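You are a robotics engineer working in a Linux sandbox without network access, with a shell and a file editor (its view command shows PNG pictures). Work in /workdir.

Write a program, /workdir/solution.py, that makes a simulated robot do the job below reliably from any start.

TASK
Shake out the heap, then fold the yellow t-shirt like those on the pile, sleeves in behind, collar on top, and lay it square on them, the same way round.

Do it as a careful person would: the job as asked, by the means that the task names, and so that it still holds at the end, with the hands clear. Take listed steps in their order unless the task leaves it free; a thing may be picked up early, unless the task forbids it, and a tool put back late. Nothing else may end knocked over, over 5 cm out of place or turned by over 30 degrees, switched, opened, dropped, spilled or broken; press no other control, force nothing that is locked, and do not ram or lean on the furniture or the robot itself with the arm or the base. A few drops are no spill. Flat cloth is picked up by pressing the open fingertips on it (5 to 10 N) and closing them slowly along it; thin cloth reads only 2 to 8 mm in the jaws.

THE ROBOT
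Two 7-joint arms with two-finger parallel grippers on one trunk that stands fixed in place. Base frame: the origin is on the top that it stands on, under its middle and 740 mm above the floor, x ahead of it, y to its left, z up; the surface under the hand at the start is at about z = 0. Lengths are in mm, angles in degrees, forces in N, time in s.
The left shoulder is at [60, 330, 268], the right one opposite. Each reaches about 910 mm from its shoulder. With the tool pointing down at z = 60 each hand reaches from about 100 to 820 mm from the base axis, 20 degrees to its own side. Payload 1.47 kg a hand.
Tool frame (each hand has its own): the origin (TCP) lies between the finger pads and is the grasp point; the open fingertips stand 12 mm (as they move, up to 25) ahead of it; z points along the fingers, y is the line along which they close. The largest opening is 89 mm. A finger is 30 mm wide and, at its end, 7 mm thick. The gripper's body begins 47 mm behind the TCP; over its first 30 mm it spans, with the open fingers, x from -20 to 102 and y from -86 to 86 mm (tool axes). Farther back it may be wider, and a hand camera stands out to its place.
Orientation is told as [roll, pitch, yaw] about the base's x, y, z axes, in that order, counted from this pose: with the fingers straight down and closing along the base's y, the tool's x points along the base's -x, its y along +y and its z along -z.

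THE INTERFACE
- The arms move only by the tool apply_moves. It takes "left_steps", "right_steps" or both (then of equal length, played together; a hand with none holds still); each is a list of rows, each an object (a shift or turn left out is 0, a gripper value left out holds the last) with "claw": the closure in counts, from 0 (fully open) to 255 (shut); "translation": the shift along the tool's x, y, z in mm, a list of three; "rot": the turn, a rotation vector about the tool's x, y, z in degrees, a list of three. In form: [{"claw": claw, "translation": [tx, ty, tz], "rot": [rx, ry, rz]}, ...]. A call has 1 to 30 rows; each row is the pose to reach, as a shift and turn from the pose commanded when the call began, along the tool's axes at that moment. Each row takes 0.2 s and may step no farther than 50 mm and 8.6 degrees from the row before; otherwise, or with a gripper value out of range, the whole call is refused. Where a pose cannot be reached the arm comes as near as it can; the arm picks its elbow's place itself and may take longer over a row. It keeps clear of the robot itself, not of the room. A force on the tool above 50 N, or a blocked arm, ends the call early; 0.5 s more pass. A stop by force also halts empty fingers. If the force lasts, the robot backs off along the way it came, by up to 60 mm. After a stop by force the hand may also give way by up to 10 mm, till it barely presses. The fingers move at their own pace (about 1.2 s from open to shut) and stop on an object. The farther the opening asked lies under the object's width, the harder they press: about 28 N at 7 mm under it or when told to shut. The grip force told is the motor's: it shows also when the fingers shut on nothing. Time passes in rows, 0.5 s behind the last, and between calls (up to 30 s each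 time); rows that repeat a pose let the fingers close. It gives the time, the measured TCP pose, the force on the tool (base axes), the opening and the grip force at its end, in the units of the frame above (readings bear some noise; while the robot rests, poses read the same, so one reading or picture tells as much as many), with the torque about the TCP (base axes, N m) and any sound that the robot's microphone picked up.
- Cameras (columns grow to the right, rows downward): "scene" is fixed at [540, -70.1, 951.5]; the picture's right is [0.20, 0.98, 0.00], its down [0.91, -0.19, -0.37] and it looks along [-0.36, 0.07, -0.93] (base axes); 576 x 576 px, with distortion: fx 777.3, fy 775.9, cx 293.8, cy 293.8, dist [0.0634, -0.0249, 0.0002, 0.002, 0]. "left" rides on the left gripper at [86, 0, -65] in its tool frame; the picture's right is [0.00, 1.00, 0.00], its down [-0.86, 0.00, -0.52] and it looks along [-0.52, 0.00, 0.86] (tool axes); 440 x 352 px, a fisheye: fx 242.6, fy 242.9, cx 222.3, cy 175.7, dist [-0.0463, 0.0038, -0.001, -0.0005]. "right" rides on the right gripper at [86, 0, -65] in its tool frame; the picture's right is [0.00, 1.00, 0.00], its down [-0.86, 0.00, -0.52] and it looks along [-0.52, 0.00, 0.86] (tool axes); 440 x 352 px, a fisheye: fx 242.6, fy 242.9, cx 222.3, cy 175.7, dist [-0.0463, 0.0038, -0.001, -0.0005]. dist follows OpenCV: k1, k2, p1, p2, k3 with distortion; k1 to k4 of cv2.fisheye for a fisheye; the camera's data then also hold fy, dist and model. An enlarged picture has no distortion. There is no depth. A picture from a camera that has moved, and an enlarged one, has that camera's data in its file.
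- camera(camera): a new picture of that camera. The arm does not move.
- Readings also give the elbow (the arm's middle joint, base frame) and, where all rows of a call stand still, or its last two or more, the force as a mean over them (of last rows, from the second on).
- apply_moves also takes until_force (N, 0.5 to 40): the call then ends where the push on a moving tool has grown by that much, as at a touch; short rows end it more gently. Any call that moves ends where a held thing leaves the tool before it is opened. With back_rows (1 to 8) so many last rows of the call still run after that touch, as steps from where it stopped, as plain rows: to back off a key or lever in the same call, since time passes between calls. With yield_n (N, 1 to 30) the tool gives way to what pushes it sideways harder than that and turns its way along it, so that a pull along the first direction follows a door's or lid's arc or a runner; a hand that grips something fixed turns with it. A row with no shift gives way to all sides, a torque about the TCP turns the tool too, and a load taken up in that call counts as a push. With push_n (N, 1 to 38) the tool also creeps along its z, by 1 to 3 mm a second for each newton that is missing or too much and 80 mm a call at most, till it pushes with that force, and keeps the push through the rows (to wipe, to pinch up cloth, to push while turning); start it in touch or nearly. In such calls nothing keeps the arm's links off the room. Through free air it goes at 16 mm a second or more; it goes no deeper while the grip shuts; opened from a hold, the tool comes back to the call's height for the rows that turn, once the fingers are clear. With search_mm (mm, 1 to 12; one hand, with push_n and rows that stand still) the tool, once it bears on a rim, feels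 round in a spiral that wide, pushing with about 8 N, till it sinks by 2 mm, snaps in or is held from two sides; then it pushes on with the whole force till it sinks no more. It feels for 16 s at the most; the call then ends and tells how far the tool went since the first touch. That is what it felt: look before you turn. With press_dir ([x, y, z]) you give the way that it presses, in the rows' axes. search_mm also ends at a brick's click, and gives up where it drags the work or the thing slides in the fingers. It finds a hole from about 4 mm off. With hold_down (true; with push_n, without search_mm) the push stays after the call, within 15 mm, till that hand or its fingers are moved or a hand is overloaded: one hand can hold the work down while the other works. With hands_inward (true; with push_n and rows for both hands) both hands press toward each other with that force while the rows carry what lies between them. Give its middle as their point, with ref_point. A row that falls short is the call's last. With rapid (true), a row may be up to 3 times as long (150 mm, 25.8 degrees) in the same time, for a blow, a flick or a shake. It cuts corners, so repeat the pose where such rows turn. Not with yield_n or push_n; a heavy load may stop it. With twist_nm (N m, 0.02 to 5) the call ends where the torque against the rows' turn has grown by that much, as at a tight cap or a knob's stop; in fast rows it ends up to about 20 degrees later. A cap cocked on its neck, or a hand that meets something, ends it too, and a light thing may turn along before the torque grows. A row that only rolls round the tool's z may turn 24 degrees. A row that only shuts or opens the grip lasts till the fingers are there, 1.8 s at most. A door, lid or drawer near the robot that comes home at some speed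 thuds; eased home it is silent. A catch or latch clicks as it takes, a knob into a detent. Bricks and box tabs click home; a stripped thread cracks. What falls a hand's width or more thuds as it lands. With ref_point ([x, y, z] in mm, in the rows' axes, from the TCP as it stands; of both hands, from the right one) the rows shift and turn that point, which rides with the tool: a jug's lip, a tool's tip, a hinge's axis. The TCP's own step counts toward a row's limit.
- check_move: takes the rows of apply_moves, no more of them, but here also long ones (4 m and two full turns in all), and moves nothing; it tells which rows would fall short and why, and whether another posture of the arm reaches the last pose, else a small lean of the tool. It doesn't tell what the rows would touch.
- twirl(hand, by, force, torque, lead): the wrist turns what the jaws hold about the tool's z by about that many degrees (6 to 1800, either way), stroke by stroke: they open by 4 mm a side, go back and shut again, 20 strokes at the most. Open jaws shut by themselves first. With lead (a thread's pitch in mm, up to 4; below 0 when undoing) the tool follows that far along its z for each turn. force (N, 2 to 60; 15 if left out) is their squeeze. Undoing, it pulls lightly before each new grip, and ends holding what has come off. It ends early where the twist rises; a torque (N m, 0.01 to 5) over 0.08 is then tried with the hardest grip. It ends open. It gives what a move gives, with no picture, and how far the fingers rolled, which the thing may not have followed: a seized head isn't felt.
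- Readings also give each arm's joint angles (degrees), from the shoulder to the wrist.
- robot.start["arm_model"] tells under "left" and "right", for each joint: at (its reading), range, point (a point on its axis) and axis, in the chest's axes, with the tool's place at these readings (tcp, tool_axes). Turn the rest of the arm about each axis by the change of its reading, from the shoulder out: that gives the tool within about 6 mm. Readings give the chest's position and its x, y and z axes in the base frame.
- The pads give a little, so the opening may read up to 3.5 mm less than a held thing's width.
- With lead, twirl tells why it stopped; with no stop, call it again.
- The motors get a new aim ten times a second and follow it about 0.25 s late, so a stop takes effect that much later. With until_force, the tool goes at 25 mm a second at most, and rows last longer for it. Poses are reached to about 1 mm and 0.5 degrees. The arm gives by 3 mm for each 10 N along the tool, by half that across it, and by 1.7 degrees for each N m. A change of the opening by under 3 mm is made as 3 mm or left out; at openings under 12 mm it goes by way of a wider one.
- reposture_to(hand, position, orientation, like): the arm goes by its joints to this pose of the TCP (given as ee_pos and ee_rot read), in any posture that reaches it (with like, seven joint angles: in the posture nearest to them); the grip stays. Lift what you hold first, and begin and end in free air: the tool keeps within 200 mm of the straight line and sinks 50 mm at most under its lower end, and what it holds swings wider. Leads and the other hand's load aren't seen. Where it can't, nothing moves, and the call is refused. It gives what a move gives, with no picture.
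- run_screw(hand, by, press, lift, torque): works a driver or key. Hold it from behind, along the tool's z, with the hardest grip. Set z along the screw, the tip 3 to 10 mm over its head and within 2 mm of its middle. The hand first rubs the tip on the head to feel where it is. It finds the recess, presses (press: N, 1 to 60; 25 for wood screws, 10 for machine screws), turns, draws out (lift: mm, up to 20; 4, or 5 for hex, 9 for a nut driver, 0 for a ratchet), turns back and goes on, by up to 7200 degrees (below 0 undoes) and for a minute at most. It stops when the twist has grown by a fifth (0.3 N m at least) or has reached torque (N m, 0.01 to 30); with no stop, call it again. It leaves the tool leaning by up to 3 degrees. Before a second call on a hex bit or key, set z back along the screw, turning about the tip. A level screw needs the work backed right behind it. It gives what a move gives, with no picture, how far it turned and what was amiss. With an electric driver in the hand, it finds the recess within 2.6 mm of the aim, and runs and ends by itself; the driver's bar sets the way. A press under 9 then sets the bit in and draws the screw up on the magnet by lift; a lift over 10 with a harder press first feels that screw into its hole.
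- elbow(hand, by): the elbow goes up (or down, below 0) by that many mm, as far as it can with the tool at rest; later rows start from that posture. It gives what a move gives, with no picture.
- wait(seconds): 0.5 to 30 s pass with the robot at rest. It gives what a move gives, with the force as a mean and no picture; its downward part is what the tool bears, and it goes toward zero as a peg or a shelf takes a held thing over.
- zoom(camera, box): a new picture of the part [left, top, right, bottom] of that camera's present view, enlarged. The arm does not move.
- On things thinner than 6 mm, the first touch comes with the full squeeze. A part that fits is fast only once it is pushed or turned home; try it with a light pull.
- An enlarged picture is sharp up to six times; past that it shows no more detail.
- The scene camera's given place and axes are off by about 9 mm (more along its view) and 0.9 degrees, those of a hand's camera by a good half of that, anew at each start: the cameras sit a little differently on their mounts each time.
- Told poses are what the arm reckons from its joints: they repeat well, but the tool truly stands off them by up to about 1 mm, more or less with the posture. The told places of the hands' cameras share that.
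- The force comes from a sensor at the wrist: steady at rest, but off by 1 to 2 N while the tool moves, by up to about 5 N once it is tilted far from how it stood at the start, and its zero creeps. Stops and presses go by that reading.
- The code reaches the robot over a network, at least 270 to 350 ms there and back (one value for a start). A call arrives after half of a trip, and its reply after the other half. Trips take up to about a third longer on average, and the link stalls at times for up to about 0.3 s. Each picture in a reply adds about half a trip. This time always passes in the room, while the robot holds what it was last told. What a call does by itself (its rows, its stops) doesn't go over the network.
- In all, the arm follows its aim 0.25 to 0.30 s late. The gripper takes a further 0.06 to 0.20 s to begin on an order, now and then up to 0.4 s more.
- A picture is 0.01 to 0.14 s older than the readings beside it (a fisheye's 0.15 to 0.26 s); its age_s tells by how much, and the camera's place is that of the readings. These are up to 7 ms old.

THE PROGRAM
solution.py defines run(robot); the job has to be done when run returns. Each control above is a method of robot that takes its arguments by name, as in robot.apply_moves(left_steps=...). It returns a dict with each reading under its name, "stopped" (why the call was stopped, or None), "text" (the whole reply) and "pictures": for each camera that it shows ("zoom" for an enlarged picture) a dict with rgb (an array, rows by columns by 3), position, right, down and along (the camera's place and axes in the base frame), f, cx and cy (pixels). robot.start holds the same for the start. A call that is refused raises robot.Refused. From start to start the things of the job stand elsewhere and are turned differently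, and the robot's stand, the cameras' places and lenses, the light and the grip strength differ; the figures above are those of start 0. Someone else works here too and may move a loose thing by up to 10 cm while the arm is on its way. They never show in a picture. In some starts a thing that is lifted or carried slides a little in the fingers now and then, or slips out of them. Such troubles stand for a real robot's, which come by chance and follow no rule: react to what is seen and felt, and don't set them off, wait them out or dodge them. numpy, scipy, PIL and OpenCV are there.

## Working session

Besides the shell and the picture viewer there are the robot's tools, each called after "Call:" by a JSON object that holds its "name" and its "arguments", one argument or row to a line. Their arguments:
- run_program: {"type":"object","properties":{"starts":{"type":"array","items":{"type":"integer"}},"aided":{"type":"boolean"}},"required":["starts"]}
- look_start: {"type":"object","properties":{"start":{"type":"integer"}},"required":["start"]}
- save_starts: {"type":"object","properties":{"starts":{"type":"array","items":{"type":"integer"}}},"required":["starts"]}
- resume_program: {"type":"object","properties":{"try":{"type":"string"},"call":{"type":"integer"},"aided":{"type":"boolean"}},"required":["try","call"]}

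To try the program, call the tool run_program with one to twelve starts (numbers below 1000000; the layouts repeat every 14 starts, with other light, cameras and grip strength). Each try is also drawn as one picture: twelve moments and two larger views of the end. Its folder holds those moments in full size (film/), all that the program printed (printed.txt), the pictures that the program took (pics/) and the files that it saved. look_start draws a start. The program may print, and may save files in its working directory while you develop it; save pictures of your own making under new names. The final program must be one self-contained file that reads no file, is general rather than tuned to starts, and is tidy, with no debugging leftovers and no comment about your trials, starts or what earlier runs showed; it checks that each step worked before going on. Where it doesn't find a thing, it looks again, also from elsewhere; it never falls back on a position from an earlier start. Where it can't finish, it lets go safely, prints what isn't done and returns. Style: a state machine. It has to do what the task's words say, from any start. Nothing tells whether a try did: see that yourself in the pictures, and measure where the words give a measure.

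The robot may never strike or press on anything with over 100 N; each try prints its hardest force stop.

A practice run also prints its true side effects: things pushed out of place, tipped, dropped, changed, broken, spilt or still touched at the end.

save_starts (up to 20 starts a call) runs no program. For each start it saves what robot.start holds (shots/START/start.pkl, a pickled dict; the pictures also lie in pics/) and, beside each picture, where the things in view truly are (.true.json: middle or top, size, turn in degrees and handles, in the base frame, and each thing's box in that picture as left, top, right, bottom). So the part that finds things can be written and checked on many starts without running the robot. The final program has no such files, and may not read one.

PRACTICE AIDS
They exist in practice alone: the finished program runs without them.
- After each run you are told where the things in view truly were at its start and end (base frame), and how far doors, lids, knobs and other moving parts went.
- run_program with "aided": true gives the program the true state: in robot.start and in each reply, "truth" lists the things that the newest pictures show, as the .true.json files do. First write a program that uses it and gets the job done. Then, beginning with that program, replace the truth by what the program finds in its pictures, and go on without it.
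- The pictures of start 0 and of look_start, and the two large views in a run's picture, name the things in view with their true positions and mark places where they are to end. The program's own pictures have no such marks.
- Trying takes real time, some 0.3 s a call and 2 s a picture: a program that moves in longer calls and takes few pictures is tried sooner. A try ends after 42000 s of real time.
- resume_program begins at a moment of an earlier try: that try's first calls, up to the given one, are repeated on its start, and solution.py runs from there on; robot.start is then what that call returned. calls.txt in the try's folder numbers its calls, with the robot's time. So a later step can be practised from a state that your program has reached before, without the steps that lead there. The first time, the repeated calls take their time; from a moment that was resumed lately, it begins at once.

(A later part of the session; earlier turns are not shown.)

```bash
cd /workdir && sed -n 1,520p src/p3_task.py
```

```text
# ---------------------------------------------------------------------------------------------
# The job: a state machine. Each state returns the next one.

VIEW_BOX = [60, 0, 380, 270]    # the part of a hand camera's picture that the fingers leave free
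CLOTH_TOP = 4.0
PILE_RIM = 6.0                  # the pile's rounded rim, which its outline leaves out
COLLAR_RIM = 4.0                # and so much more where the collars lie
COLLAR_TIPS = 4.0               # how much of an outline's length is only the tips of the collar
JAWS = 42.0                     # opening with which a pinch begins
BITE = 25.0                     # how far inside an edge the inner finger lands
CUFF_OUT = 45.0                 # how far outside the line of the shirt's side a sleeve is held to fold it in
CUFF_IN = 60.0                  # and how far inside the folded side its cuff is let go
RIM = 6.0                       # what an outline adds to the cloth's true width
LOOP = 8.0                      # cloth that a fold's bend takes up
CORNER_SLACK = 55.0             # cloth that a leaning pinch, with the fingertips' corners, leaves free
FLAP_LEAN = 30.0
FLAP_END = 22.0                 # height at which a side is let go
HALF_END = 34.0                 # and the hem
HALF_SKEW = 0.9                 # the hem is folded up this much askew, since it slides back when it is carried
TRAIL_HEIGHTS = [0, 45, 70, 100, 142, 200, 280, 340, 400]   # a hand that drags cloth at such a height ...
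TRAIL_GAINS = [0, 10, 22, 42, 75, 127, 208, 275, 335]       # ... draws it so much farther than on the table
HANG = 485.0                    # height of the hands when the shirt is shaken
SIDE_HANG = 440.0
HEM_HANG = 470.0                # how far the shirt hangs down from its hem
STRETCH = 25.0                  # how much the cloth gives when it is drawn taut
SIDE_SPAN = 400.0               # between the hands that hold the shirt's side, if its hem lies open
SIDE_SLACK = 12.0
HEM_TURN = -75.0                # how the hand at the hem's corner turns to hold the shirt by its side

# While the sides are folded, the left hand works at the shoulders and the right one at the hem.
EXTRA_WIDTHS = {"left": 14.0, "right": -17.0}           # the hem is folded narrower, so that it stays hidden
GOOD_WIDTHS = {"left": (-13, 28), "right": (-36, 6)}    # by how much each end may be wider than the pile
FLAP_ERRORS = {"left": -1.0, "right": 4.0}              # by how much each hand folds in too little
TWISTED_ERRORS = {"left": 24.0, "right": -36.0}         # and with some of the hem wound round the fingers

CARRY_INSET = 32.0              # how far inside its sides the folded shirt is held
CARRY_BITE = 40.0               # and how far from its fold
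CARRY_JAWS = 64.0
CARRY_Z = 3.5                   # height of the fingertips on all its layers
ALL_LAYERS = 4.8                # the least opening of a hand that holds them
CARRY_LEAN = 14.0               # how far the hands lean apart to have room
MOST_SKEW = 40.0
TURN_ROOM = 330.0               # how far ahead of the shoulders it is turned, so that the elbows stay on top
STAND_ROOM = 101.0              # the least distance of the shirt's outline from the axis of an arm's stand
PULL = 15.0                     # how far the collar is drawn back over the pile, which smooths the shirt
SWING = ((150, 0), (0, 0), (12, 15), (30, 70), (45, 110))   # the hands' way: back from its turn, and down
PAT_SPOTS = np.array([(-92, -55), (-92, 55), (20, 55), (20, -55)])  # from the middle: to the collar, and aside
MOST_STEPS = 300
STEPS_TO_REFOLD = 70

HEAPED, LAID, CROSSWISE, ONE_SIDE_FOLDED, SIDES_FOLDED, FOLDED = range(6)


@dataclass
class Grip:
    """A pinch: the inner finger lands on the spot, the outer one sweeps in from the way outward."""
    spot: object
    out: object
    jaws: float = JAWS
    z: float = 0.3
    yaw: float = 0.0
    loop: float = 20.0      # cloth that a fold takes up, in its bend and under the fingertips
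    twist: float = 0.0      # how the hand turns during a fold
    lean: float = FLAP_LEAN     # and how it leans at the end
    skew: float = 0.0       # how far the pinch is turned from square to the edge
    smooths: bool = True    # whether the opened fingers stroke the edge flat after a fold
    outside: float = 0.0    # on a sleeve: how far outside the line of the shirt's side
    upright: bool = False   # whether the fingertips have to pinch with their whole width


def turned_yaws(grips, across):
    """The hands' yaws once they have turned the line from the right grip to the left one to a way."""
    turn = angle_between(grips["left"].spot - grips["right"].spot, across)
    return {hand: grip.yaw + turn for hand, grip in grips.items()}


def pinch_legs(grips):
    """Press the open fingertips on the cloth and close them slowly along it."""
    starts = {hand: grip.spot + grip.out * grip.jaws / 2 for hand, grip in grips.items()}
    inner, outer = (pick(starts, key=lambda hand: np.linalg.norm(starts[hand])) for pick in (min, max))
    apart, stops = starts[outer] - starts[inner], [(starts, 110), (starts, 22)]
    if 0 < np.linalg.norm(apart) < 200:     # so that they do not brush past each other, one comes from outside
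        stops = [({**starts, outer: starts[inner] + 230 * unit(apart)}, 130), (starts, 70), (starts, 22)]
    legs = [Leg({h: Aim(places[h], g.z + z, g.yaw, level=True, upright=g.upright) for h, g in grips.items()},
                {h: g.jaws for h, g in grips.items()}) for places, z in stops]
    for i, share in enumerate([1, 0.75, 0.5, 0.25, 0, 0, 0]):
        aims = {}
        for hand, grip in grips.items():
            opening = share * grip.jaws
            drawn_back = np.interp(opening, [0, 8, 19, 33, 47, 61], [0.6, 0, -0.3, 0.1, 1.3, 3.9])
            xy = grip.spot + grip.out * (opening / 2 + 0.6 * (i == 5))
            aims[hand] = Aim(xy, grip.z - drawn_back, grip.yaw, None)
        legs.append(Leg(aims, {h: share * g.jaws for h, g in grips.items()}, pace=8, rest=int(i == 0)))
    return legs


def parting_legs(aims, away=(0, 0), still=()):
    """Open the fingers where they are and draw them off the cloth; some may only rise."""
    def leg(out, up, leans, **how):
        return Leg({h: Aim(a.xy + np.multiply(away, out * (h not in still)), a.z + up, a.yaw, leans(a))
                    for h, a in aims.items()}, **how)

    return [leg(0, 3, lambda aim: None, jaws={h: 40 for h in aims}, rest=2),
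            leg(26, 16, lambda aim: aim.lean, pace=15), leg(28, 95, lambda aim: (0, 0))]


def fold_legs(grips, line, height):
    """Carry the grips over a line and let them go on its other side."""
    legs = []
    for angle in (40, 90, 135, 180):
        aims, share = {}, angle / 180
        for hand, grip in grips.items():
            radius = line.beyond(grip.spot)
            xy = grip.spot + line.normal * (radius * (np.cos(np.radians(angle)) - 1) + grip.loop * share)
            z = 0.75 * radius * np.sin(np.radians(angle)) + height * share
            aims[hand] = Aim(xy, z, grip.yaw + grip.twist * min(angle / 135, 1),
                             line.normal * grip.lean * max(2 * share - 1, 0))
        legs.append(Leg(aims, pace=28))
    return legs + parting_legs(legs[-1].aims, -line.normal, [h for h, g in grips.items() if not g.smooths])


class Job:
    def __init__(self, robot):
        self.robot = robot
        self.arms = Arms(robot)
        self.errors = {hand: np.zeros(6) for hand in HANDS}
        self.edge = self.middle = self.fold_line = self.slant = None
        self.pile = self.other_red = self.target = self.collar_way = self.width = self.length = None
        self.shirt = self.lay = None
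        self.surveyed = False
        self.stage = HEAPED
        self.by_hem = False         # whether the hands are thought to hold the hem
        self.hang = 0.0             # how far the shirt is thought to hang down from them
        self.slack = np.zeros(2)    # and how much farther from each hand
        self.lifts = self.turns = self.tucks = 0
        self.flap_errors = dict(FLAP_ERRORS)
        self.grip_errors = None     # the flap errors for the way in which the shirt's side is held
        self.smooth = False         # whether the side by which it was taken lay smooth
        self.drape_error = np.array([-6.0, -3.0])   # how far from its aim a draped shirt comes to lie
        self.drapes = 0
        self.steps_left = MOST_STEPS
        self.tried_tips = []
        self.setbacks = Counter()
        self.undone = "the table was not surveyed"

    def run(self):
        state = self.survey
        while state and self.steps_left:
            self.steps_left -= 1
            try:
                state = state()
            except (Setback, ValueError, self.robot.Refused) as setback:
                print(f"{state.__name__}: {str(setback).splitlines()[0]}")
                self.setbacks[state.__name__] += 1
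                if self.setbacks[state.__name__] % 3 == 0:
                    self.stage = HEAPED
                state = self.break_free if state == self.let_go else self.let_go
        if state:
            with suppress(Setback, self.robot.Refused):
                self.let_go()
        print(f"Not done: {self.undone}." if self.undone else "The shirt lies folded on the pile.")

    # Looking

    def picture(self, hand):
        return self.robot.zoom(camera=hand, box=VIEW_BOX)["pictures"]["zoom"]

    def see(self, hand, height=CLOTH_TOP):
        return View(remounted(self.picture(hand), self.errors[hand]), self.arms.frame, height)

    def lookout(self, shift=0, height=440):
        return Aim((max(self.edge - 210, 215), self.middle + shift), height, 180, (15, 0))

    def aside(self, hand, clear_of=None):
        """Where an idle hand waits, out of the view and away from a place."""
        away = 370 if clear_of is None else max(370, SIDE[hand] * (clear_of[1] - self.middle) + 330)
        x = max(self.edge - 30, self.arms.arm[hand].shoulder[0] + 220)
        return Aim((x, self.middle + SIDE[hand] * away), 330, 180)

    def travel(self, aims, jaws=None):
        """Move both hands through the air: together or one after the other, whichever is clearer."""
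        ways = [[Leg(aims, jaws or {})]]
        if len(aims) == 2 and not self.arms.keeps(ways[0], 12):
            for hand in HANDS:
                ways.append([Leg({hand: aims[hand]}, jaws or {}), Leg({OTHER[hand]: aims[OTHER[hand]]})])
                ways.append([Leg({hand: self.aside(hand)}, jaws or {})]
                            + [Leg({h: aims[h]}) for h in (OTHER[hand], hand)])
            ways = [self.arms.best(ways, lambda legs: legs, -5) or ways[0]]
        self.arms.move(ways[0])

    def reach_out(self, hand, pose):
        """Stretch an arm out to a place with hardly a turn of its wrist: its elbow leaves what is behind it."""
        arms, now = self.arms, self.arms.pose[hand]
        yaw = arms.easy_yaw(hand, pose) + 0.9 * (now[5] - arms.easy_yaw(hand, now))
        arms.move([Leg({hand: Aim(pose[:2], pose[2], yaw, pose[3:5])})])

    def stand_back(self):
        """Bring the left camera over the work and the right hand out of its view."""
        aims = {"left": self.lookout(10), "right": self.aside("right")}
        self.travel(aims, {hand: 89 for hand in HANDS})
        for hand in HANDS:
            self.arms.settle(hand, self.arms.pose[hand])

    def look_at_pile(self, height=PILE_TOP):
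        centre = self.pile.centre
        self.travel({"left": self.aside("left"),
                     "right": Aim(centre + [40, 0], 340, self.arms.easy_yaw("right", centre), (8, 0))},
                    {"right": 89})
        return self.see("right", height)

    def note_pile(self, view):
        pile = view.pile()
        if pile is not None:
            self.pile = self.arms.pile = pile
            self.other_red = view.red_beside(pile)
            self.collar_way = view.collar_way(pile)
            self.target = pile.centre + self.collar_way * COLLAR_RIM / 2
            self.length = np.ptp(pile.points @ self.collar_way) + 2 * PILE_RIM + COLLAR_RIM
            self.width = np.ptp(pile.points @ leftward(self.collar_way)) + 2 * PILE_RIM
        return pile is not None

    def lay_out(self):
        """Choose the free part of the table on which the shirt is spread and folded.

        Where the left arm stands beside that part, the shirt is laid with its hem nearer to the
        robot: that turns its far sleeve away from the arm's stand.
        """
        self.middle = max(self.pile.points[:, 1].max() + 255,
                          min(-25, 1.2 * (self.arms.arm["left"].shoulder[1] - 330)))
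        self.fold_line = float(np.interp(self.edge, [400, 450, 500], [92, 144, 175]))
        self.slant = float(np.interp(self.arms.arm["left"].shoulder[0], [120, 260], [0, 64]))

    @property
    def half_shirt(self):
        return HEM_PER_WIDTH * self.width / 2

    # Handling cloth

    def tip_grip(self, tip):
        spot = tip.xy - 36 * tip.way
        return Grip(spot, tip.way, 50, PILE_TOP + CARRY_Z if self.pile.outside(spot) < 0 else Grip.z)

    def sleeve_grip(self, shape, side, up, most=0.0, off_edge=5.0):
        """The grip on a sleeve's upper edge, up to some way outside the line of the shirt's side."""
        top, sign = (shape.points @ up).max(), side.normal @ leftward(up)
        for outside in np.arange(most, min(most, 0) - 26, -4):
            line = side.shifted(outside)
            reach = shape.reach(up, [sign * line.level, sign * (line.level + 12)])
            spot = line.meet(Line(up, reach[0] - BITE - 2))
            if reach.min() > top - 120 and spot[0] < self.edge - off_edge and self.pile.outside(spot) > 45:
                loose = min(CUFF_OUT - outside, 32)     # a longer loose cuff is drawn and turned in more
                return Grip(spot, up, loop=40 - 0.4 * loose, twist=-70 - 0.6 * loose,
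                            smooths=False, outside=outside)
        return None

    def far_side_grips(self, sleeve_out, off_edge=5.0, upright=True):
        """The grips on the far sleeve, and on the far side as near to the hem as there is cloth and room."""
        lay = self.lay
        across = lay.far.shifted(-BITE).meet(lay.hem.shifted(-19)) @ lay.axis + np.arange(0, 60, 6)
        spots = np.outer(across, lay.axis) + np.outer(self.shirt.reach(lay.out, across) - BITE, lay.out)
        good = (self.shirt.reach(lay.out, across - 10) > lay.far.level - 18) & (self.pile.outside(spots) > 40)
        sleeve = self.sleeve_grip(self.shirt, lay.sleeve_seam, lay.axis, sleeve_out, off_edge)
        return {"left": sleeve and replace(sleeve, upright=upright), "right": Grip(spots[np.argmax(good)], lay.out)}

    def choose_grips(self, pairings, legs_of, least=0):
        """Of some ways to share out grips, and the two yaws of each hand, the easiest for the arms."""
        options = []
        for grips in (p for p in pairings if all(p.values())):
            choices = [self.arms.yaws(h, g.spot, g.out) for h, g in grips.items()]
            for yaws in itertools.product(*choices):
                options.append({h: replace(g, yaw=yaw) for (h, g), yaw in zip(grips.items(), yaws)})
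        return self.arms.best(options, lambda grips: pinch_legs(grips) + legs_of(grips), least)

    def pinch(self, grips):
        if grips is None:
            raise Setback("the cloth is out of reach")
        self.arms.move(pinch_legs(grips))
        self.check_hold(grips)

    def note_slack(self):
        """Fingers that lean toward the robot pinch with their corners only, and so leave more cloth free."""
        self.slack = np.interp([-self.arms.pose[hand][3] for hand in HANDS], [0, 30], [0, CORNER_SLACK])

    def holds(self, hand):
        return 0.9 < self.arms.opening(hand) < 32

    def check_hold(self, hands):
        for hand in hands:
            if not self.holds(hand):
                raise Setback(f"the {hand} hand holds no cloth")

    def release(self, hands, away=(0, 0)):
        poses = {h: self.arms.pose[h] for h in hands}
        self.arms.move(parting_legs({h: Aim(p[:2], p[2], p[5]) for h, p in poses.items()}, away))

    def yaws(self):
        return {hand: self.arms.pose[hand][5] for hand in HANDS}

    def pair(self, x, z, span, yaws, lean=(0, 0), shift=0, **leg):
        """A leg that holds the hands abreast; x and z are one value, or one for each hand."""
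        return Leg({h: Aim((x, self.middle + shift + SIDE[h] * span / 2), z, yaws[h], lean)
                    for h, x, z in zip(HANDS, np.broadcast_to(x, 2), np.broadcast_to(z, 2))}, **leg)

    def lift_legs(self, grips, height):
        """Raise two grips and bring them abreast, turning the cloth between them as needed."""
        left, right = (grips[h].spot for h in HANDS)
        span, turn = min(np.linalg.norm(left - right), 320), angle_between(left - right, (0, 1))
        centre = (left + right) / 4 + np.array([self.edge - 60, self.middle]) / 2
        across = heading(90 - turn / 2) * span / 2
        return [Leg({h: Aim(g.spot, g.z + 120, g.yaw) for h, g in grips.items()}),
                Leg({h: Aim(centre + SIDE[h] * across, 310, g.yaw + turn / 2) for h, g in grips.items()}),
                self.pair(self.edge - 60, height, span - 15, turned_yaws(grips, (0, 1)))]

    def stretch(self, height, most):
        """Draw the hands apart till the cloth between them is taut; tells its length at ease."""
        self.check_hold(HANDS)
        if not self.arms.move([self.pair(self.edge - 60, height, most, self.yaws(), pace=8)], until_force=3):
            raise Setback("the cloth did not come taut")
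        return self.arms.pose["left"][1] - self.arms.pose["right"][1] - STRETCH

    def shake(self, height, span):
        swings = [(0, 0), (90, -40), (-40, 0), (90, -40), (-40, 0), (0, 0)]
        legs = [self.pair(self.edge - 60 + x, height + z, span, self.yaws(), pace=140) for x, z in swings]
        legs[-1].rest = 2
        self.arms.move(legs, rapid=True)
        self.check_hold(HANDS)

    def drag_legs(self, height, span, yaws, flat_x, least_x, shift=0):
        """Hang the cloth over the table's edge and draw it smooth over that.

        It ends lying as if the hands had drawn it along the table to some x; they rise instead of
        coming nearer than the least x.
        """
        flat_x = flat_x - self.slack
        gain = np.maximum(least_x - flat_x, 10)
        rise = np.interp(gain, TRAIL_GAINS, TRAIL_HEIGHTS)
        return [self.pair(self.edge + 45, height - 60, span, yaws, shift=shift),
                self.pair(self.edge + 45, 170, span, yaws, shift=shift),
                self.pair(self.edge - 90 + flat_x - flat_x.max(), 80, span, yaws, shift=shift),
                self.pair(flat_x + gain, rise, span, yaws, shift=shift, pace=36)]

    def lay_legs(self, span, yaws, hang, least_x=180, shift=0, end_height=65):
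        """Lay down a shirt that hangs some way down, so that its lower end lies flat on the table."""
        span = min(span, 440)
        legs = self.drag_legs(HANG, span, yaws, self.edge - hang, least_x, shift=shift)
        return legs + [self.pair(legs[-1].aims["left"].xy[0] + 10, end_height, span, yaws, shift=shift)]

    def hem_lay_legs(self, span, yaws):
        """The same for a shirt that hangs by its hem: its right sleeve is to lie clear of the pile."""
        return self.lay_legs(span, yaws, HEM_HANG, shift=float(np.clip(40 - self.middle, 0, 40)), end_height=140)

    def side_lay_legs(self, span, yaws, errors, least_x=170):
        """Lay down the shirt that hangs by its side, and fold that side back over it."""
        flaps = np.array([self.half_shirt - BITE - (self.width + EXTRA_WIDTHS[h]) / 2 + errors[h] for h in HANDS])
        shift = float(np.clip((SIDE_SPAN - span) / 2, -5, 25))
        line = self.fold_line - np.array([0, self.slant if self.smooth else self.slant / 2])
        legs = self.drag_legs(SIDE_HANG, span, yaws, line - flaps, least_x, shift)
        legs += [self.pair(line + 14, 55, span - SIDE_SLACK / 2, yaws, (-FLAP_LEAN / 2, 0), shift, pace=28),
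                 self.pair(line + flaps - LOOP, FLAP_END, span - SIDE_SLACK, yaws, (-FLAP_LEAN, 0), shift, pace=20)]
        return legs + parting_legs(legs[-1].aims, (1, 0))

    # States

    def survey(self):
        """Find the table's far edge and the pile, and set the hands' cameras right."""
        arms = self.arms
        poses = {"left": np.array([320, 0, 420, 15, 0, 180.0]), "right": np.array([560, -340, 340, -6, 0, 180.0])}
        with suppress(Setback):
            self.reach_out("right", poses["right"])
        postures = {h: arms.arm[h].elbow_up(poses[h]) for h in HANDS}
        first = max(HANDS, key=lambda h: min(arms.swing_gap(h, postures[h], arms.joints(OTHER[h])),
                                             arms.swing_gap(OTHER[h], postures[OTHER[h]], postures[h])))
        for hand in (first, OTHER[first]):
            arms.settle(hand, poses[hand])
        for shift in ((0, 0), (60, -90), (60, 110)):
            arms.move([Leg({h: Aim(p[:2] + shift, p[2], p[5], p[3:5]) for h, p in poses.items()})])
            shots = [(hand, self.picture(hand)) for hand in HANDS]
            table = far_edge([View(picture, arms.frame, 0) for _, picture in shots])
            if table is not None:
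                arms.set_room(*table, None)
                if any(self.note_pile(View(picture, arms.frame, PILE_TOP)) for _, picture in shots[::-1]):
                    break
                arms.set_room(0.0, None, None)
        else:
            self.undone = "the table's edge or the pile was not found"
            return None
        self.edge = table[1]
        self.lay_out()

        x, y = self.edge - 150, self.middle
        for hand, aim in (("left", Aim((x, y + 90), 330, 250, (0, 15))),
                          ("left", Aim((x, y + 40), 260, 110, (0, -12))),
                          ("right", Aim((x, y - 30), 380, 250, (5, 14))),
                          ("right", Aim((x, y - 30), 300, 160, (12, -4)))):
            self.travel({hand: aim, OTHER[hand]: self.aside(OTHER[hand])})
            shots.append((hand, self.picture(hand)))
        self.errors = mount_errors(shots, arms.frame, self.edge)
        angle, self.edge = far_edge([View(remounted(picture, self.errors[hand]), np.eye(3), 0)
                                     for hand, picture in shots]) or table
        arms.set_room(angle, self.edge, self.pile)
        self.note_pile(self.look_at_pile())
        self.lay_out()
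        self.surveyed = True
        return self.assess

    def assess(self):
        """Look at the shirt and take the next step that its shape allows."""
        self.undone = "the shirt is not folded and laid on the pile"
        self.slack[:] = 0
        self.stand_back()
        view = self.see("left")
        shirt = self.shirt = view.shirt(self.edge)
        if shirt is None:
            return self.search
        if self.stage == HEAPED:
            return self.spread
        if self.stage == FOLDED and shirt.size.max() < self.length + 40 and shirt.fill > 0.8:
            return self.carry
        if np.ptp(shirt.points[:, 1]) > 1.65 * self.length:
            step = self.next_fold(view)
            if step:
                return step
        self.lifts += 1
        return self.take_edge if self.lifts % 7 or shirt.hem(2 * self.half_shirt) else self.spread

    def next_fold(self, view):
        """The step for a shirt that may lie along the table's edge, or None if it is not fit for any."""
        if self.stage >= SIDES_FOLDED:
            lay = self.lay = Crosswise(self.shirt, self.width, sides_folded=True)
            if (max(lay.near.rough, lay.far.rough) < 14 and lay.beyond < 12 and lay.hem.rough < 20
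                    and all(low < lay.widths[h] - self.width < high for h, (low, high) in GOOD_WIDTHS.items())):
                return self.fold_in_half
        lay = self.lay = Crosswise(self.shirt, self.width)
        if (self.stage == SIDES_FOLDED and self.tucks < 2 and 12 < lay.beyond < 90
                and lay.widths["right"] < self.width + 15):
            return self.fold_cuff
        self.smooth = lay.far.rough < 10 and lay.hem.rough < 13 and lay.hem_skew < 10
        passable = self.stage > LAID and max(lay.far.rough, lay.hem.rough, lay.hem_skew) < 22 and lay.beyond < 130
        if not passable and not (self.smooth and 30 < lay.beyond < 115):
            return None
        if (self.stage == ONE_SIDE_FOLDED and self.smooth
                and abs(lay.widths["left"] - lay.collar - self.half_shirt - RIM) < 15):
            self.learn_flaps()
            collar_centred = abs(2 * lay.collar - self.width - EXTRA_WIDTHS["left"]) < 24
            back_up = view.print_area(self.shirt) < 150
            if collar_centred and back_up and lay.near.rough < 13 and lay.taper < 5 and lay.beyond > 30:
                return self.fold_far_side
        self.turns += 1
        return self.turn_over if self.turns % (11 if self.smooth else 5) else None

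    def search(self):
        """Look for the shirt on and round the pile, and then on the left."""
        self.stage = HEAPED
        self.shirt = self.look_at_pile(PILE_TOP / 2).shirt(self.edge)
        if self.shirt is None:
            self.travel({"left": replace(self.aside("left"), z=440), "right": self.lookout(-60)})
            self.shirt = self.see("left").shirt(self.edge) or self.see("right").shirt(self.edge)
        if self.shirt is None:
            self.undone = "the yellow shirt was not found"
            return None
        return self.spread

    def learn_flaps(self):
        """Note by how much the last fold of the near side has left each end of the shirt too wide."""
        for hand, width in self.lay.widths.items():
            excess = width - (self.half_shirt + (self.width + EXTRA_WIDTHS[hand]) / 2 + RIM)
            error = self.flap_errors[hand] + 0.35 * np.clip(excess, -15, 15)
            self.flap_errors[hand] = float(np.clip(error, -25, 25))

    def let_go(self):
        """Put down what the hands still hold, on the table, and open them."""
        arms = self.arms
        holding = [hand for hand in HANDS if self.holds(hand)]
        empty = [hand for hand in HANDS if hand not in holding and arms.pose[hand][2] < 130]
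        if empty:
            self.release(empty)
        if any(arms.pose[h][2] > 170 for h in holding):
            self.stage = HEAPED
            if len(holding) == 1:
                self.travel({OTHER[holding[0]]: self.aside(OTHER[holding[0]])})
            spots = {h: self.middle + SIDE[h] * 110 * (len(holding) - 1) for h in holding}
            arms.move([Leg({h: Aim((x, spots[h]), z, arms.pose[h][5]) for h in holding})
                       for x, z in ((self.edge - 40, HANG), (self.edge - 130, HANG), (self.edge - 260, 80))])
        if holding:
            self.release(holding)
        return self.assess if self.surveyed else self.survey

    def break_free(self):
        """Open the hands where they are, and bring each one aside by whatever way is clear."""
        arms = self.arms
        self.stage = HEAPED
        arms.move([Leg(jaws={hand: 45 for hand in HANDS}, rest=2)])
        for hand in HANDS:
            pose = arms.pose[hand]
            with suppress(Setback):
                arms.move([Leg({hand: Aim(pose[:2], max(pose[2], 200), pose[5])})])
        for hand in 2 * HANDS if self.surveyed else ():
            aim = self.aside(hand)
            arms.settle(hand, np.r_[aim.xy, aim.z, 0, 0, aim.yaw])
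        return self.let_go

    def spread(self):
        """Draw the heap out by one tip, and take the other end too."""
        arms, x = self.arms, self.edge - 170

        def trail_legs(grips):
            (hand, grip), = grips.items()
            over = (grip.spot + self.shirt.centre) / 2
            stops = [(grip.spot, grip.z + 130), (over, grip.z + 270), ((x, self.middle - SIDE[hand] * 60), 520),
                     ((x, self.middle - SIDE[hand] * 80), 400), ((x, self.middle + SIDE[hand] * 230), 120)]
            return [Leg({hand: Aim(xy, z, grip.yaw)}) for xy, z in stops]

        tips = [t for t in self.shirt.tips() if t.xy[0] < self.edge + 5]
        tips.sort(key=lambda t: sum(np.linalg.norm(t.xy - old) < 30 for old in self.tried_tips))
        for tip, hand in itertools.product(tips, HANDS):
            other = OTHER[hand]
            if not arms.keeps([Leg({other: self.aside(other, tip.xy)})], -5):
                continue
            self.travel({other: self.aside(other, tip.xy)})
```

```bash
cd /workdir && sed -n 520,860p src/p3_task.py
```

```text
            self.travel({other: self.aside(other, tip.xy)})
            first = self.choose_grips([{hand: self.tip_grip(tip)}], trail_legs)
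            if first:
                self.tried_tips.append(tip.xy)
                break
        else:
            raise Setback("no tip of the shirt is within reach")
        self.pinch(first)
        self.stage = HEAPED
        arms.move(trail_legs(first))
        self.check_hold(first)

        self.travel({other: self.lookout(-SIDE[hand] * 130, 400)}, {other: 89})
        trail = self.see(other).shirt(self.edge)
        if trail is None:
            raise Setback("the shirt's loose end is not in view")

        def lift_legs(grips):
            yaws = {hand: first[hand].yaw, other: grips[other].yaw}
            return [Leg({other: Aim(grips[other].spot, 120, yaws[other])}),
                    self.pair(self.edge - 60, HANG, 280, yaws)]

        second = self.choose_grips(
            [{other: self.tip_grip(trail.end((0, -SIDE[hand])))}],
            lambda grips: lift_legs(grips)
            + self.lay_legs(440, {hand: first[hand].yaw, other: grips[other].yaw}, 330), -5)
        self.pinch(second)
        arms.move(lift_legs(second))
        self.by_hem, self.hang = False, 330
        return self.shake_out

    def edge_grips(self):
        """Pairs of grips by which to lift the shirt, the best first; whether they are the hem's; its hang."""
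        hem, neck = self.shirt.hem(2 * self.half_shirt), self.shirt.far_neck()
        if hem:
            along = leftward(hem.out)
            left, right = (Grip(tip.xy - BITE * way - 19 * hem.out, way)
                           for tip, way in ((hem.left, along), (hem.right, -along)))
            yield [left, right], True, HEM_HANG
            yield [self.tip_grip(hem.left), right], True, HEM_HANG
        if neck:
            ends = [self.sleeve_grip(self.shirt, neck.side_line(side, self.half_shirt), neck.up)
                    for side in (1, -1)]
            if all(ends):
                yield ends, False, HEM_HANG - 15
        for edge in self.shirt.free_edges()[:3]:
            yield [self.tip_grip(edge.left), self.tip_grip(edge.right)], False, HEM_HANG + 20

    def take_edge(self):
        """Lift the shirt by the corners of its hem or, while that is hidden, of another edge."""
        for ends, by_hem, hang in self.edge_grips():
            def legs_of(grips):
                yaws, legs = turned_yaws(grips, (0, 1)), self.lift_legs(grips, HANG)
                if not by_hem:
                    return legs + self.lay_legs(440, yaws, 420)
                legs += self.hem_lay_legs(2 * (self.half_shirt - BITE), yaws)
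                return legs + [Leg({"right": replace(legs[-1].aims["right"], yaw=yaws["right"] + HEM_TURN)})]

            ends.sort(key=lambda grip: -grip.spot[1])
            pairings = [ends] if unit(ends[0].spot - ends[1].spot)[1] > 0.5 else [ends, ends[::-1]]
            grips = self.choose_grips([dict(zip(HANDS, p)) for p in pairings], legs_of, 0 if by_hem else 5)
            if grips:
                self.pinch(grips)
                if by_hem:
                    self.note_slack()
                self.arms.move(self.lift_legs(grips, HANG))
                self.by_hem, self.hang = by_hem, hang
                return self.shake_out
        return self.spread

    def shake_out(self):
        """Stretch the hanging shirt, shake it and lay it down."""
        span = self.stretch(HANG, 620)
        self.shake(HANG, span)
        self.stage = LAID
        if self.by_hem and abs(span - 2 * (self.half_shirt - BITE)) < 45:
            self.arms.move(self.hem_lay_legs(span, self.yaws()))
            self.release(["left"])
            self.slack[:] = 0
            self.lifts = self.turns = 0
            return self.take_sleeve
        hang = min(self.hang, np.interp(span, [380, 470], [490, 420]))
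        clear = float(np.clip(self.pile.points[:, 1].max() + 300 - self.middle, 0, 50))
        for shift, least_x in itertools.product((clear, 0), (120, 150, 180)):
            legs = self.lay_legs(span, self.yaws(), hang, least_x, shift)
            if self.arms.keeps(legs, 10):
                break
        self.arms.move(legs)
        self.release(HANDS)
        return self.assess

    def take_sleeve(self):
        """While the right hand holds the hem's corner, the left one takes the sleeve on that side."""
        corner, hem_yaw = self.arms.pose["right"][:2], self.yaws()["right"]

        def yaws_of(grips):
            return {"left": grips["left"].yaw + 90, "right": hem_yaw + HEM_TURN}

        def turn_legs(grips):
            yaws = yaws_of(grips)
            return [Leg({"left": Aim(grips["left"].spot, 130, yaws["left"] - 90)}),
                    Leg({"left": Aim((self.edge - 30, self.middle + 30), 330, yaws["left"] - 45),
                         "right": Aim((max(self.edge - 230, 240), self.middle - 190), 310, yaws["right"])}),
                    self.pair(self.edge - 60, SIDE_HANG, 330, yaws)]

        misses = 0
        for room in ((0, 0), (-45, 0), (-80, -20), (-100, -60), (-40, -110), (20, -145)):
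            if any(room):
                leg = Leg({"right": Aim(corner + room, 140 + 0.5 * min(room[0], 0), hem_yaw + HEM_TURN)})
                if not self.arms.keeps([leg], 0):
                    continue
                self.arms.move([leg])
            self.check_hold(["right"])
            self.travel({"left": self.lookout(60)}, {"left": 89})
            top = self.see("left").shirt(self.edge)
            neck = top and top.far_neck()
            if neck is None:
                raise Setback("the collar is not seen")
            if neck.xy[0] < self.edge - 95 and not any(room):
                raise Setback("the shirt has not come to lie flat")
            sleeve = self.sleeve_grip(top, neck.side_line(-1, self.half_shirt), neck.up, -12 * misses)
            grips = self.choose_grips([{"left": sleeve}], lambda grips: turn_legs(grips)
                                      + self.side_lay_legs(360, yaws_of(grips), TWISTED_ERRORS))
            if grips:
                self.arms.move(pinch_legs(grips))
                if self.holds("left"):
                    self.arms.move(turn_legs(grips))
                    self.grip_errors, self.smooth = TWISTED_ERRORS, False
                    return self.lay_and_fold_near_side
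                self.release(["left"])
                misses += 1
        raise Setback("the sleeve cannot be pinched")

    def turn_over(self):
        """Take the shirt by its far side, to lay it down again with the other face up."""
        def yaws_of(grips):
            return {h: g.yaw - bearing(self.lay.out) for h, g in grips.items()}

        def lift_legs(grips):
            return [Leg({h: Aim(g.spot, 120, g.yaw) for h, g in grips.items()}),
                    self.pair(self.edge - 60, SIDE_HANG, 330, yaws_of(grips))]

        def errors_of(grips):
            return {**self.flap_errors, "left": self.flap_errors["left"] + grips["left"].outside}

        def legs_of(grips):
            return lift_legs(grips) + self.side_lay_legs(SIDE_SPAN, yaws_of(grips), errors_of(grips), least_x)

        ways = ([self.fold_line - 20, 170], 6), (170, 0)
        for upright, (least_x, least), outside in itertools.product((True, False), ways, range(0, 49, 12)):
            grips = self.choose_grips([self.far_side_grips(outside, 14, upright)], legs_of, least)
            if grips:
                self.pinch(grips)
                self.note_slack()
                self.arms.move(lift_legs(grips))
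                self.grip_errors = errors_of(grips)
                return self.lay_and_fold_near_side
        return self.take_edge

    def lay_and_fold_near_side(self):
        """Draw the shirt that hangs by its side onto the table, and fold that side back over it."""
        span = self.stretch(SIDE_HANG, 510)
        self.shake(SIDE_HANG, span)
        least_x = [170, 170]
        for i in range(2):
            for x in range(50 - 80 * i, 171, 10):
                least_x[i] = x
                legs = self.side_lay_legs(span, self.yaws(), self.grip_errors, least_x)
                if self.arms.keeps(legs[:4], 10):
                    break
        self.arms.move(legs[:4])
        self.check_hold(HANDS)
        self.arms.move(legs[4:])
        self.stage = ONE_SIDE_FOLDED if self.smooth else CROSSWISE
        return self.assess

    def fold_far_side(self):
        """Fold the far side and its sleeve onto the back, so that the collar lies in the middle."""
        lay = self.lay
        widths = {h: self.width + EXTRA_WIDTHS[h] for h in HANDS}
        widths["left"] = np.clip(2 * lay.collar, widths["left"] - 5, widths["left"] + 5)
        left, right = (lay.near.shifted(-widths[h] - LOOP).meet(lay.ends[h]) for h in HANDS)
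        line = Line.through(left, leftward(unit(right - left)))
        grips = self.choose_grips([self.far_side_grips(CUFF_OUT)], lambda grips: fold_legs(grips, line, FLAP_END))
        if grips is None:
            return self.turn_over
        self.pinch(grips)
        self.stage, self.tucks = SIDES_FOLDED, 0
        self.arms.move(fold_legs(grips, line, FLAP_END))
        return self.assess

    def fold_cuff(self):
        """Fold the end of the far sleeve, which still sticks out, across the back."""
        lay = self.lay
        self.tucks += 1
        tip = self.shirt.end(lay.far.normal)
        outside = max(lay.beyond - BITE, 11)
        line = lay.far.shifted((outside - CUFF_IN) / 2)
        grip = Grip(tip.xy - (lay.beyond - outside) * lay.out, lay.out, loop=0)
        grips = self.choose_grips([{"left": grip}], lambda grips: fold_legs(grips, line, FLAP_END))
        self.pinch(grips)
        self.arms.move(fold_legs(grips, line, FLAP_END))
        return self.assess

    def fold_in_half(self):
        """Fold the hem up onto the shoulders."""
        lay = self.lay
        waist = Line(lay.axis, lay.top + 9 - max(lay.length / 2, self.length))
        line = Line.through(lay.near.shifted(-self.width / 2).meet(waist), turned(-lay.axis, HALF_SKEW))
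        ends = [lay.hem.meet(side.shifted(-26)) for side in (lay.near, lay.far)]
        bite = BITE + np.clip(40 - self.pile.outside(np.array(ends)).min(), 0, 20)
        ways = (True, FLAP_LEAN, 3), (True, 15, 3), (False, 15, 2), (False, 0, -2), (False, 0, -8)
        for smooths, lean, least in ways:
            near, far = (Grip(end + bite * lay.axis, -lay.axis, z=1, lean=lean) for end in ends)
            near.smooths, far.smooths = smooths, least > 0
            grips = self.choose_grips([{"left": far, "right": near}, {"left": near, "right": far}],
                                      lambda grips: fold_legs(grips, line, HALF_END), least)
            if grips:
                break
        self.pinch(grips)
        self.stage = FOLDED
        self.arms.move(fold_legs(grips, line, HALF_END))
        return self.assess

    def carry(self):
        """Lift the folded shirt by the ends of its fold and drape it on the pile, collar first.

        The left hand has to lean sideways to reach the pile. It takes its corner as much askew, so
        that the shirt hangs straight from it there.
        """
        self.undone = "the folded shirt is not on the pile"
        self.note_pile(self.look_at_pile())
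        self.stand_back()
        packet = Packet(self.see("left").shirt(self.edge) or self.shirt, (0, 1))
        left, right = (Grip(packet.fold.shifted(-CARRY_BITE).meet(side.shifted(-CARRY_INSET)), packet.fold.normal,
                            CARRY_JAWS, CARRY_Z) for side in packet.sides)
        arm, inward, inward_there = self.arms.arm["left"], unit(right.spot - left.spot), leftward(self.collar_way)
        more_lean = (arm.easy_lean(self.target - inward_there * (self.width / 2 - CARRY_INSET)) @ inward_there
                     - max(arm.easy_lean(left.spot) @ inward, CARRY_LEAN))
        left.skew = np.clip(more_lean, 0, MOST_SKEW) * np.sign(angle_between(inward, left.out))
        left.out = turned(left.out, left.skew)
        for short in range(40, 160, 10):
            grips = self.choose_grips([{"left": left, "right": right}],
                                      lambda grips: sum(self.carry_legs(grips, packet.length, short), []), -3)
            if grips:
                break
        self.pinch(grips)
        if min(self.arms.opening(hand) for hand in HANDS) < ALL_LAYERS:
            raise Setback("a hand has not caught all layers of the folded shirt")
        self.stage = HEAPED
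        self.arms.move(self.carry_legs(grips, packet.length, short)[0])
        for short in range(short, 160, 10):
            _, swing, lay = self.carry_legs(grips, packet.length, short)
            if self.arms.reaches(swing):
                break
        self.check_hold(HANDS)
        self.arms.move(swing, rapid=True)
        self.arms.move(lay)
        return self.pat

    def pat(self):
        """Pat down the ridges that the fingers have left in the shirt on the pile."""
        axes = np.array([self.collar_way, leftward(self.collar_way)])
        yaw = self.arms.yaws("right", self.target, axes[1])[0]
        down_and_up = (70, (0, 0), 46), (8, None, 16), (70, None, 46)
        self.travel({"left": self.aside("left")})
        self.arms.move([Leg({"right": Aim(self.target + spot @ axes, PILE_TOP + z, yaw, lean, level=True)},
                            {"right": 50}, pace) for spot in PAT_SPOTS for z, lean, pace in down_and_up])
        return self.inspect

    def inspect(self):
        """Check the shirt on the pile: one that is untidy or not square on it is folded anew."""
        view = self.look_at_pile(PILE_TOP + 12)
        shirt = self.shirt = view.shirt(self.edge)
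        slack = min(self.drapes, 3)     # at first more is asked than the task demands
        self.stage = HEAPED
        self.drapes += 1
        if shirt is None:
            return self.assess
        packet, axes = Packet(shirt, self.collar_way), np.array([self.collar_way, leftward(self.collar_way)])
        size = np.array([self.length, self.width]) + RIM
        misfit = np.abs(size - (packet.length, packet.width)).max()
        spread = (shirt.points - self.target) @ axes.T
        edges = np.array([spread.min(0) + size / 2, spread.max(0) - size / 2 - (COLLAR_TIPS, 0)])
        neat = (misfit < 17 + slack and packet.rough < 9 + slack and packet.jut < 10.5 + slack and shirt.fill > 0.85
                and view.print_area(shirt) > 600 and view.crease_area(shirt, self.collar_way) < 60 + 30 * slack)
        square = (np.abs(edges).max() < 16 + slack and view.pile_beside(shirt, self.other_red) < 25
                  and abs(angle_between(packet.way, self.collar_way)) < 6 + slack / 2)
        at_stand = self.stand_gap(shirt) <= 0
        if neat and square and not at_stand:
            self.undone = None
            return None
        self.undone = f"the shirt on the pile is not {'square on it' if neat else 'neat'}"
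        if neat:
            self.drape_error += 0.4 * np.clip(edges.mean(0) + (12 * at_stand, 0), -30, 30) @ axes
        return self.spread if self.steps_left > STEPS_TO_REFOLD else None

    def stand_gap(self, shape):
        """How far a shape on the pile keeps from the right arm's stand."""
        return np.linalg.norm(shape.points - self.arms.arm["right"].shoulder[:2], axis=1).min() - STAND_ROOM

    def carry_legs(self, grips, length, short):
        """The legs that bring the hanging packet over the pile, and those that drape it there.

        The hands stop some way short of the pile's collar edge; a swing sends the collar on to it.
        """
        left, right = (grips[h].spot for h in HANDS)
        origin, forward = (left + right) / 2, -self.collar_way
        turn = angle_between(left - right, leftward(forward))
        hang = length - CARRY_BITE + PULL
        high = PILE_TOP + hang - PULL + 38
        off_stand = np.clip((24 - self.stand_gap(self.pile)) / 2, 0, 8)
        start = self.target - self.drape_error + forward * (short - length / 2 - PULL + off_stand)

        def abreast(centre, z, share=1.0, lean=0, **leg):
            aims = {}
            for hand, grip in grips.items():
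                out = turned(grip.spot - origin, share * turn)
                easy = -self.arms.arm[hand].easy_lean(centre + out) @ unit(out)
                sideways = -unit(out) * max(CARRY_LEAN + abs(grip.skew) - easy, 0)
                square = grip.skew * np.interp(z, [PILE_TOP + 20, PILE_TOP + 110], [0, 1])
                yaw = grip.yaw + share * turn - square
                aims[hand] = Aim(centre + out, z, yaw, sideways - forward * lean, leeway=10)
            return Leg(aims, **leg)

        wait = start + forward * SWING[0][0]
        via = np.array([max(origin[0], wait[0]) + 30, origin[1]])
        wide = max(via[0], self.arms.arm["right"].shoulder[0] + TURN_ROOM)
        bring = [abreast(origin, grips["right"].z + 90, 0, pace=25), abreast(via, high, 0, pace=30)]
        bring += [abreast((wide, via[1] + 0.6 * share * (wait[1] - via[1])), high, share, pace=30)
                  for share in (1 / 3, 2 / 3, 1)]
        bring += [abreast(wait, high, lean=20, pace=25)]
        swing = [abreast(start + forward * back, high - down, lean=20, pace=90) for back, down in SWING]
        swing[0].rest = 4
        lay = [abreast(start + forward * (hang - short - 12), PILE_TOP + 55, lean=20, pace=22),
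               abreast(start + forward * (hang - short), PILE_TOP + 16, lean=FLAP_LEAN, pace=15)]
        return bring, swing, lay + parting_legs(lay[-1].aims, forward)


def run(robot):
    Job(robot).run()
```

```bash
cd /workdir && cat build.sh; cat dev/offc.py; cat dev/m2.sh; ls dev runs | head -150; cat runs/045_start378/printed.txt; tail -60 runs/045_start378/calls.txt | cut -c1-220
```

```text
#!/bin/bash
# build.sh final | build.sh dev [extra.py]
cd /workdir
if [ "$1" = final ]; then cat src/p?_*.py > solution.py; else cat src/p?_*.py dev/hook.py $2 > solution.py; fi
"python3 dev/offc.py PKL.. : carry options offline"
import sys,pickle,time
exec(open('/workdir/solution.py').read())
NWHY=4
class R:
    class Refused(Exception): pass
for f in sys.argv[1:]:
    d=pickle.load(open(f,'rb')); m=d['mem']; S=int(f.split('start')[1].split('/')[0])
    r=R(); r.start={**pickle.load(open(f'/workdir/shots/{S%14}/start.pkl','rb')),**m['start']}; r.state='carry'; j=r.job=Job(r)
    for k in('errors','edge','middle','fold_line','collar_way','width','length','stage'): setattr(j,k,m[k])
    j.pile=Shape(m['pile'][:,None]); j.target=j.pile.centre+2*j.collar_way; j.arms.set_room(m['angle'],j.edge,j.pile); j.lay_out()
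    A=j.arms; A.reading=dict(A.reading); A.pose=dict(d['pose'])
    for h in HANDS: A.reading[h+'_joint angles']=A.arm[h].elbow_up(A.pose[h])
    v=View(d['pic'],d['frame'],4)
    j.note_pile=j.look_at_pile=j.stand_back=lambda *a:None; j.see=lambda *a:v
    def pinch(g):
        print(f,'short',j._short,g and {h[0]:(x.spot.round().tolist(),round(x.yaw),round(x.skew)) for h,x in g.items()}); raise Setback
    j.pinch=pinch; t=time.time()
    try: j.carry()
    except Setback: print(time.time()-t)
#!/bin/bash
# dev/m2.sh A B [k=v ..]: like m.sh, with the clearances
cd /workdir; (python3 dev/mock.py $1 $3 $4 $5 >/tmp/ma & python3 dev/mock.py $2 $3 $4 $5 >/tmp/mb; wait); cat /tmp/ma /tmp/mb | sed "s/'//g" | cut -c1-420
for i in $(echo $1,$2 | tr , ' '); do echo L$i; grep -E '\?\?|!!|Error|^[a-z_]+:' /tmp/mock/log$i.txt | cut -c1-150 | awk '!s[$0]++' | head -${H:-6}; done
dev:
after.py
chain.py
cross.py
e1.py
e2.py
e3.py
e4.py
e5.py
e6.py
e7.py
e8.py
ed.py
fin.py
fitself.py
fv.py
geo.py
hook.py
insp.py
kin0.py
l0.py
l1.py
last.sh
lays.py
lays2.py
lib0.py
lib1.py
lib2.py
m.sh
m2.sh
mock.py
mont.py
necks.py
offc.py
pairs.py
part.py
peek.py
pre.py
probe1.py
probe2.py
res.py
res2.py
snaps.py
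src_028
src_035
src_036
src_043
src_044
src_045
sum.py
tv.py
views.py
x11.py
x14.py
x15.py
x20.py
x24.py
x28.py
x35.py
x36.py
x37.py
xf.py
xr.py
xr1.py
xr2.py
xr3.py
xr4.py
xr5.py
xr6.py

runs:
003_start4
004_start4
005_start1
006_start10
006_start12
006_start3
006_start4
007_start7
007_start8
008_start10
008_start13
008_start17
008_start18
008_start24
008_start3
008_start31
008_start32
008_start38
008_start4
008_start6
008_start9
009_start0
009_start4
010_start0
010_start1
010_start10
010_start11
010_start12
010_start18
010_start24
010_start3
010_start32
010_start6
010_start7
010_start8
011_start100
011_start101
011_start102
011_start103
011_start104
011_start105
011_start107
011_start108
011_start109
011_start110
011_start111
011_start99
012_start100
013_start101
013_start102
013_start104
013_start108
014_start112
014_start113
014_start114
014_start115
014_start116
014_start118
014_start119
014_start120
014_start122
014_start123
014_start124
014_start125
016_start126
016_start127
016_start128
016_start129
016_start130
016_start132
016_start133
016_start134
016_start135
016_start136
016_start137
016_start138
017_start135
018_start135
019_start135
take_edge: the right hand holds no cloth
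take_edge: the right hand holds no cloth
take_edge: the right hand holds no cloth
fold_far_side: stopped in row 21 (right hand): the arm was blocked; the commanded pose is now the measured one
The shirt lies folded on the pile.
205 716.9 s apply_moves
206 717.3 s zoom
207 720.7 s apply_moves
208 721.8 s apply_moves
209 722.2 s zoom
210 728.8 s apply_moves
211 734.5 s apply_moves
212 739.5 s apply_moves
213 742.3 s apply_moves
214 745.0 s apply_moves
215 752.2 s apply_moves
216 756.8 s apply_moves
217 762.8 s apply_moves
218 764.4 s reposture_to
219 765.9 s reposture_to
220 766.2 s zoom
221 778.4 s apply_moves
222 781.5 s apply_moves
223 784.8 s apply_moves
224 787.5 s apply_moves
225 793.4 s apply_moves
226 797.8 s apply_moves
227 802.3 s apply_moves
228 804.0 s reposture_to
229 805.3 s reposture_to
230 805.6 s zoom
231 813.2 s apply_moves
232 816.4 s apply_moves
233 818.9 s apply_moves
234 821.5 s apply_moves
235 827.7 s apply_moves
236 831.3 s apply_moves
237 835.0 s apply_moves
238 835.4 s zoom
239 842.8 s apply_moves
240 850.0 s apply_moves
241 852.7 s apply_moves
242 856.2 s apply_moves
243 858.2 s reposture_to
244 858.5 s zoom
245 871.0 s apply_moves
246 877.8 s apply_moves
247 881.8 s apply_moves
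248 883.3 s reposture_to
249 883.6 s zoom
250 887.9 s apply_moves
251 888.3 s zoom
252 892.7 s apply_moves
253 893.0 s zoom
254 901.6 s apply_moves
255 905.9 s apply_moves
256 909.8 s apply_moves
257 910.4 s check_move
258 914.3 s apply_moves
259 918.7 s apply_moves
260 923.7 s apply_moves
261 929.4 s apply_moves
262 935.5 s apply_moves
263 938.8 s apply_moves
264 939.1 s zoom
```

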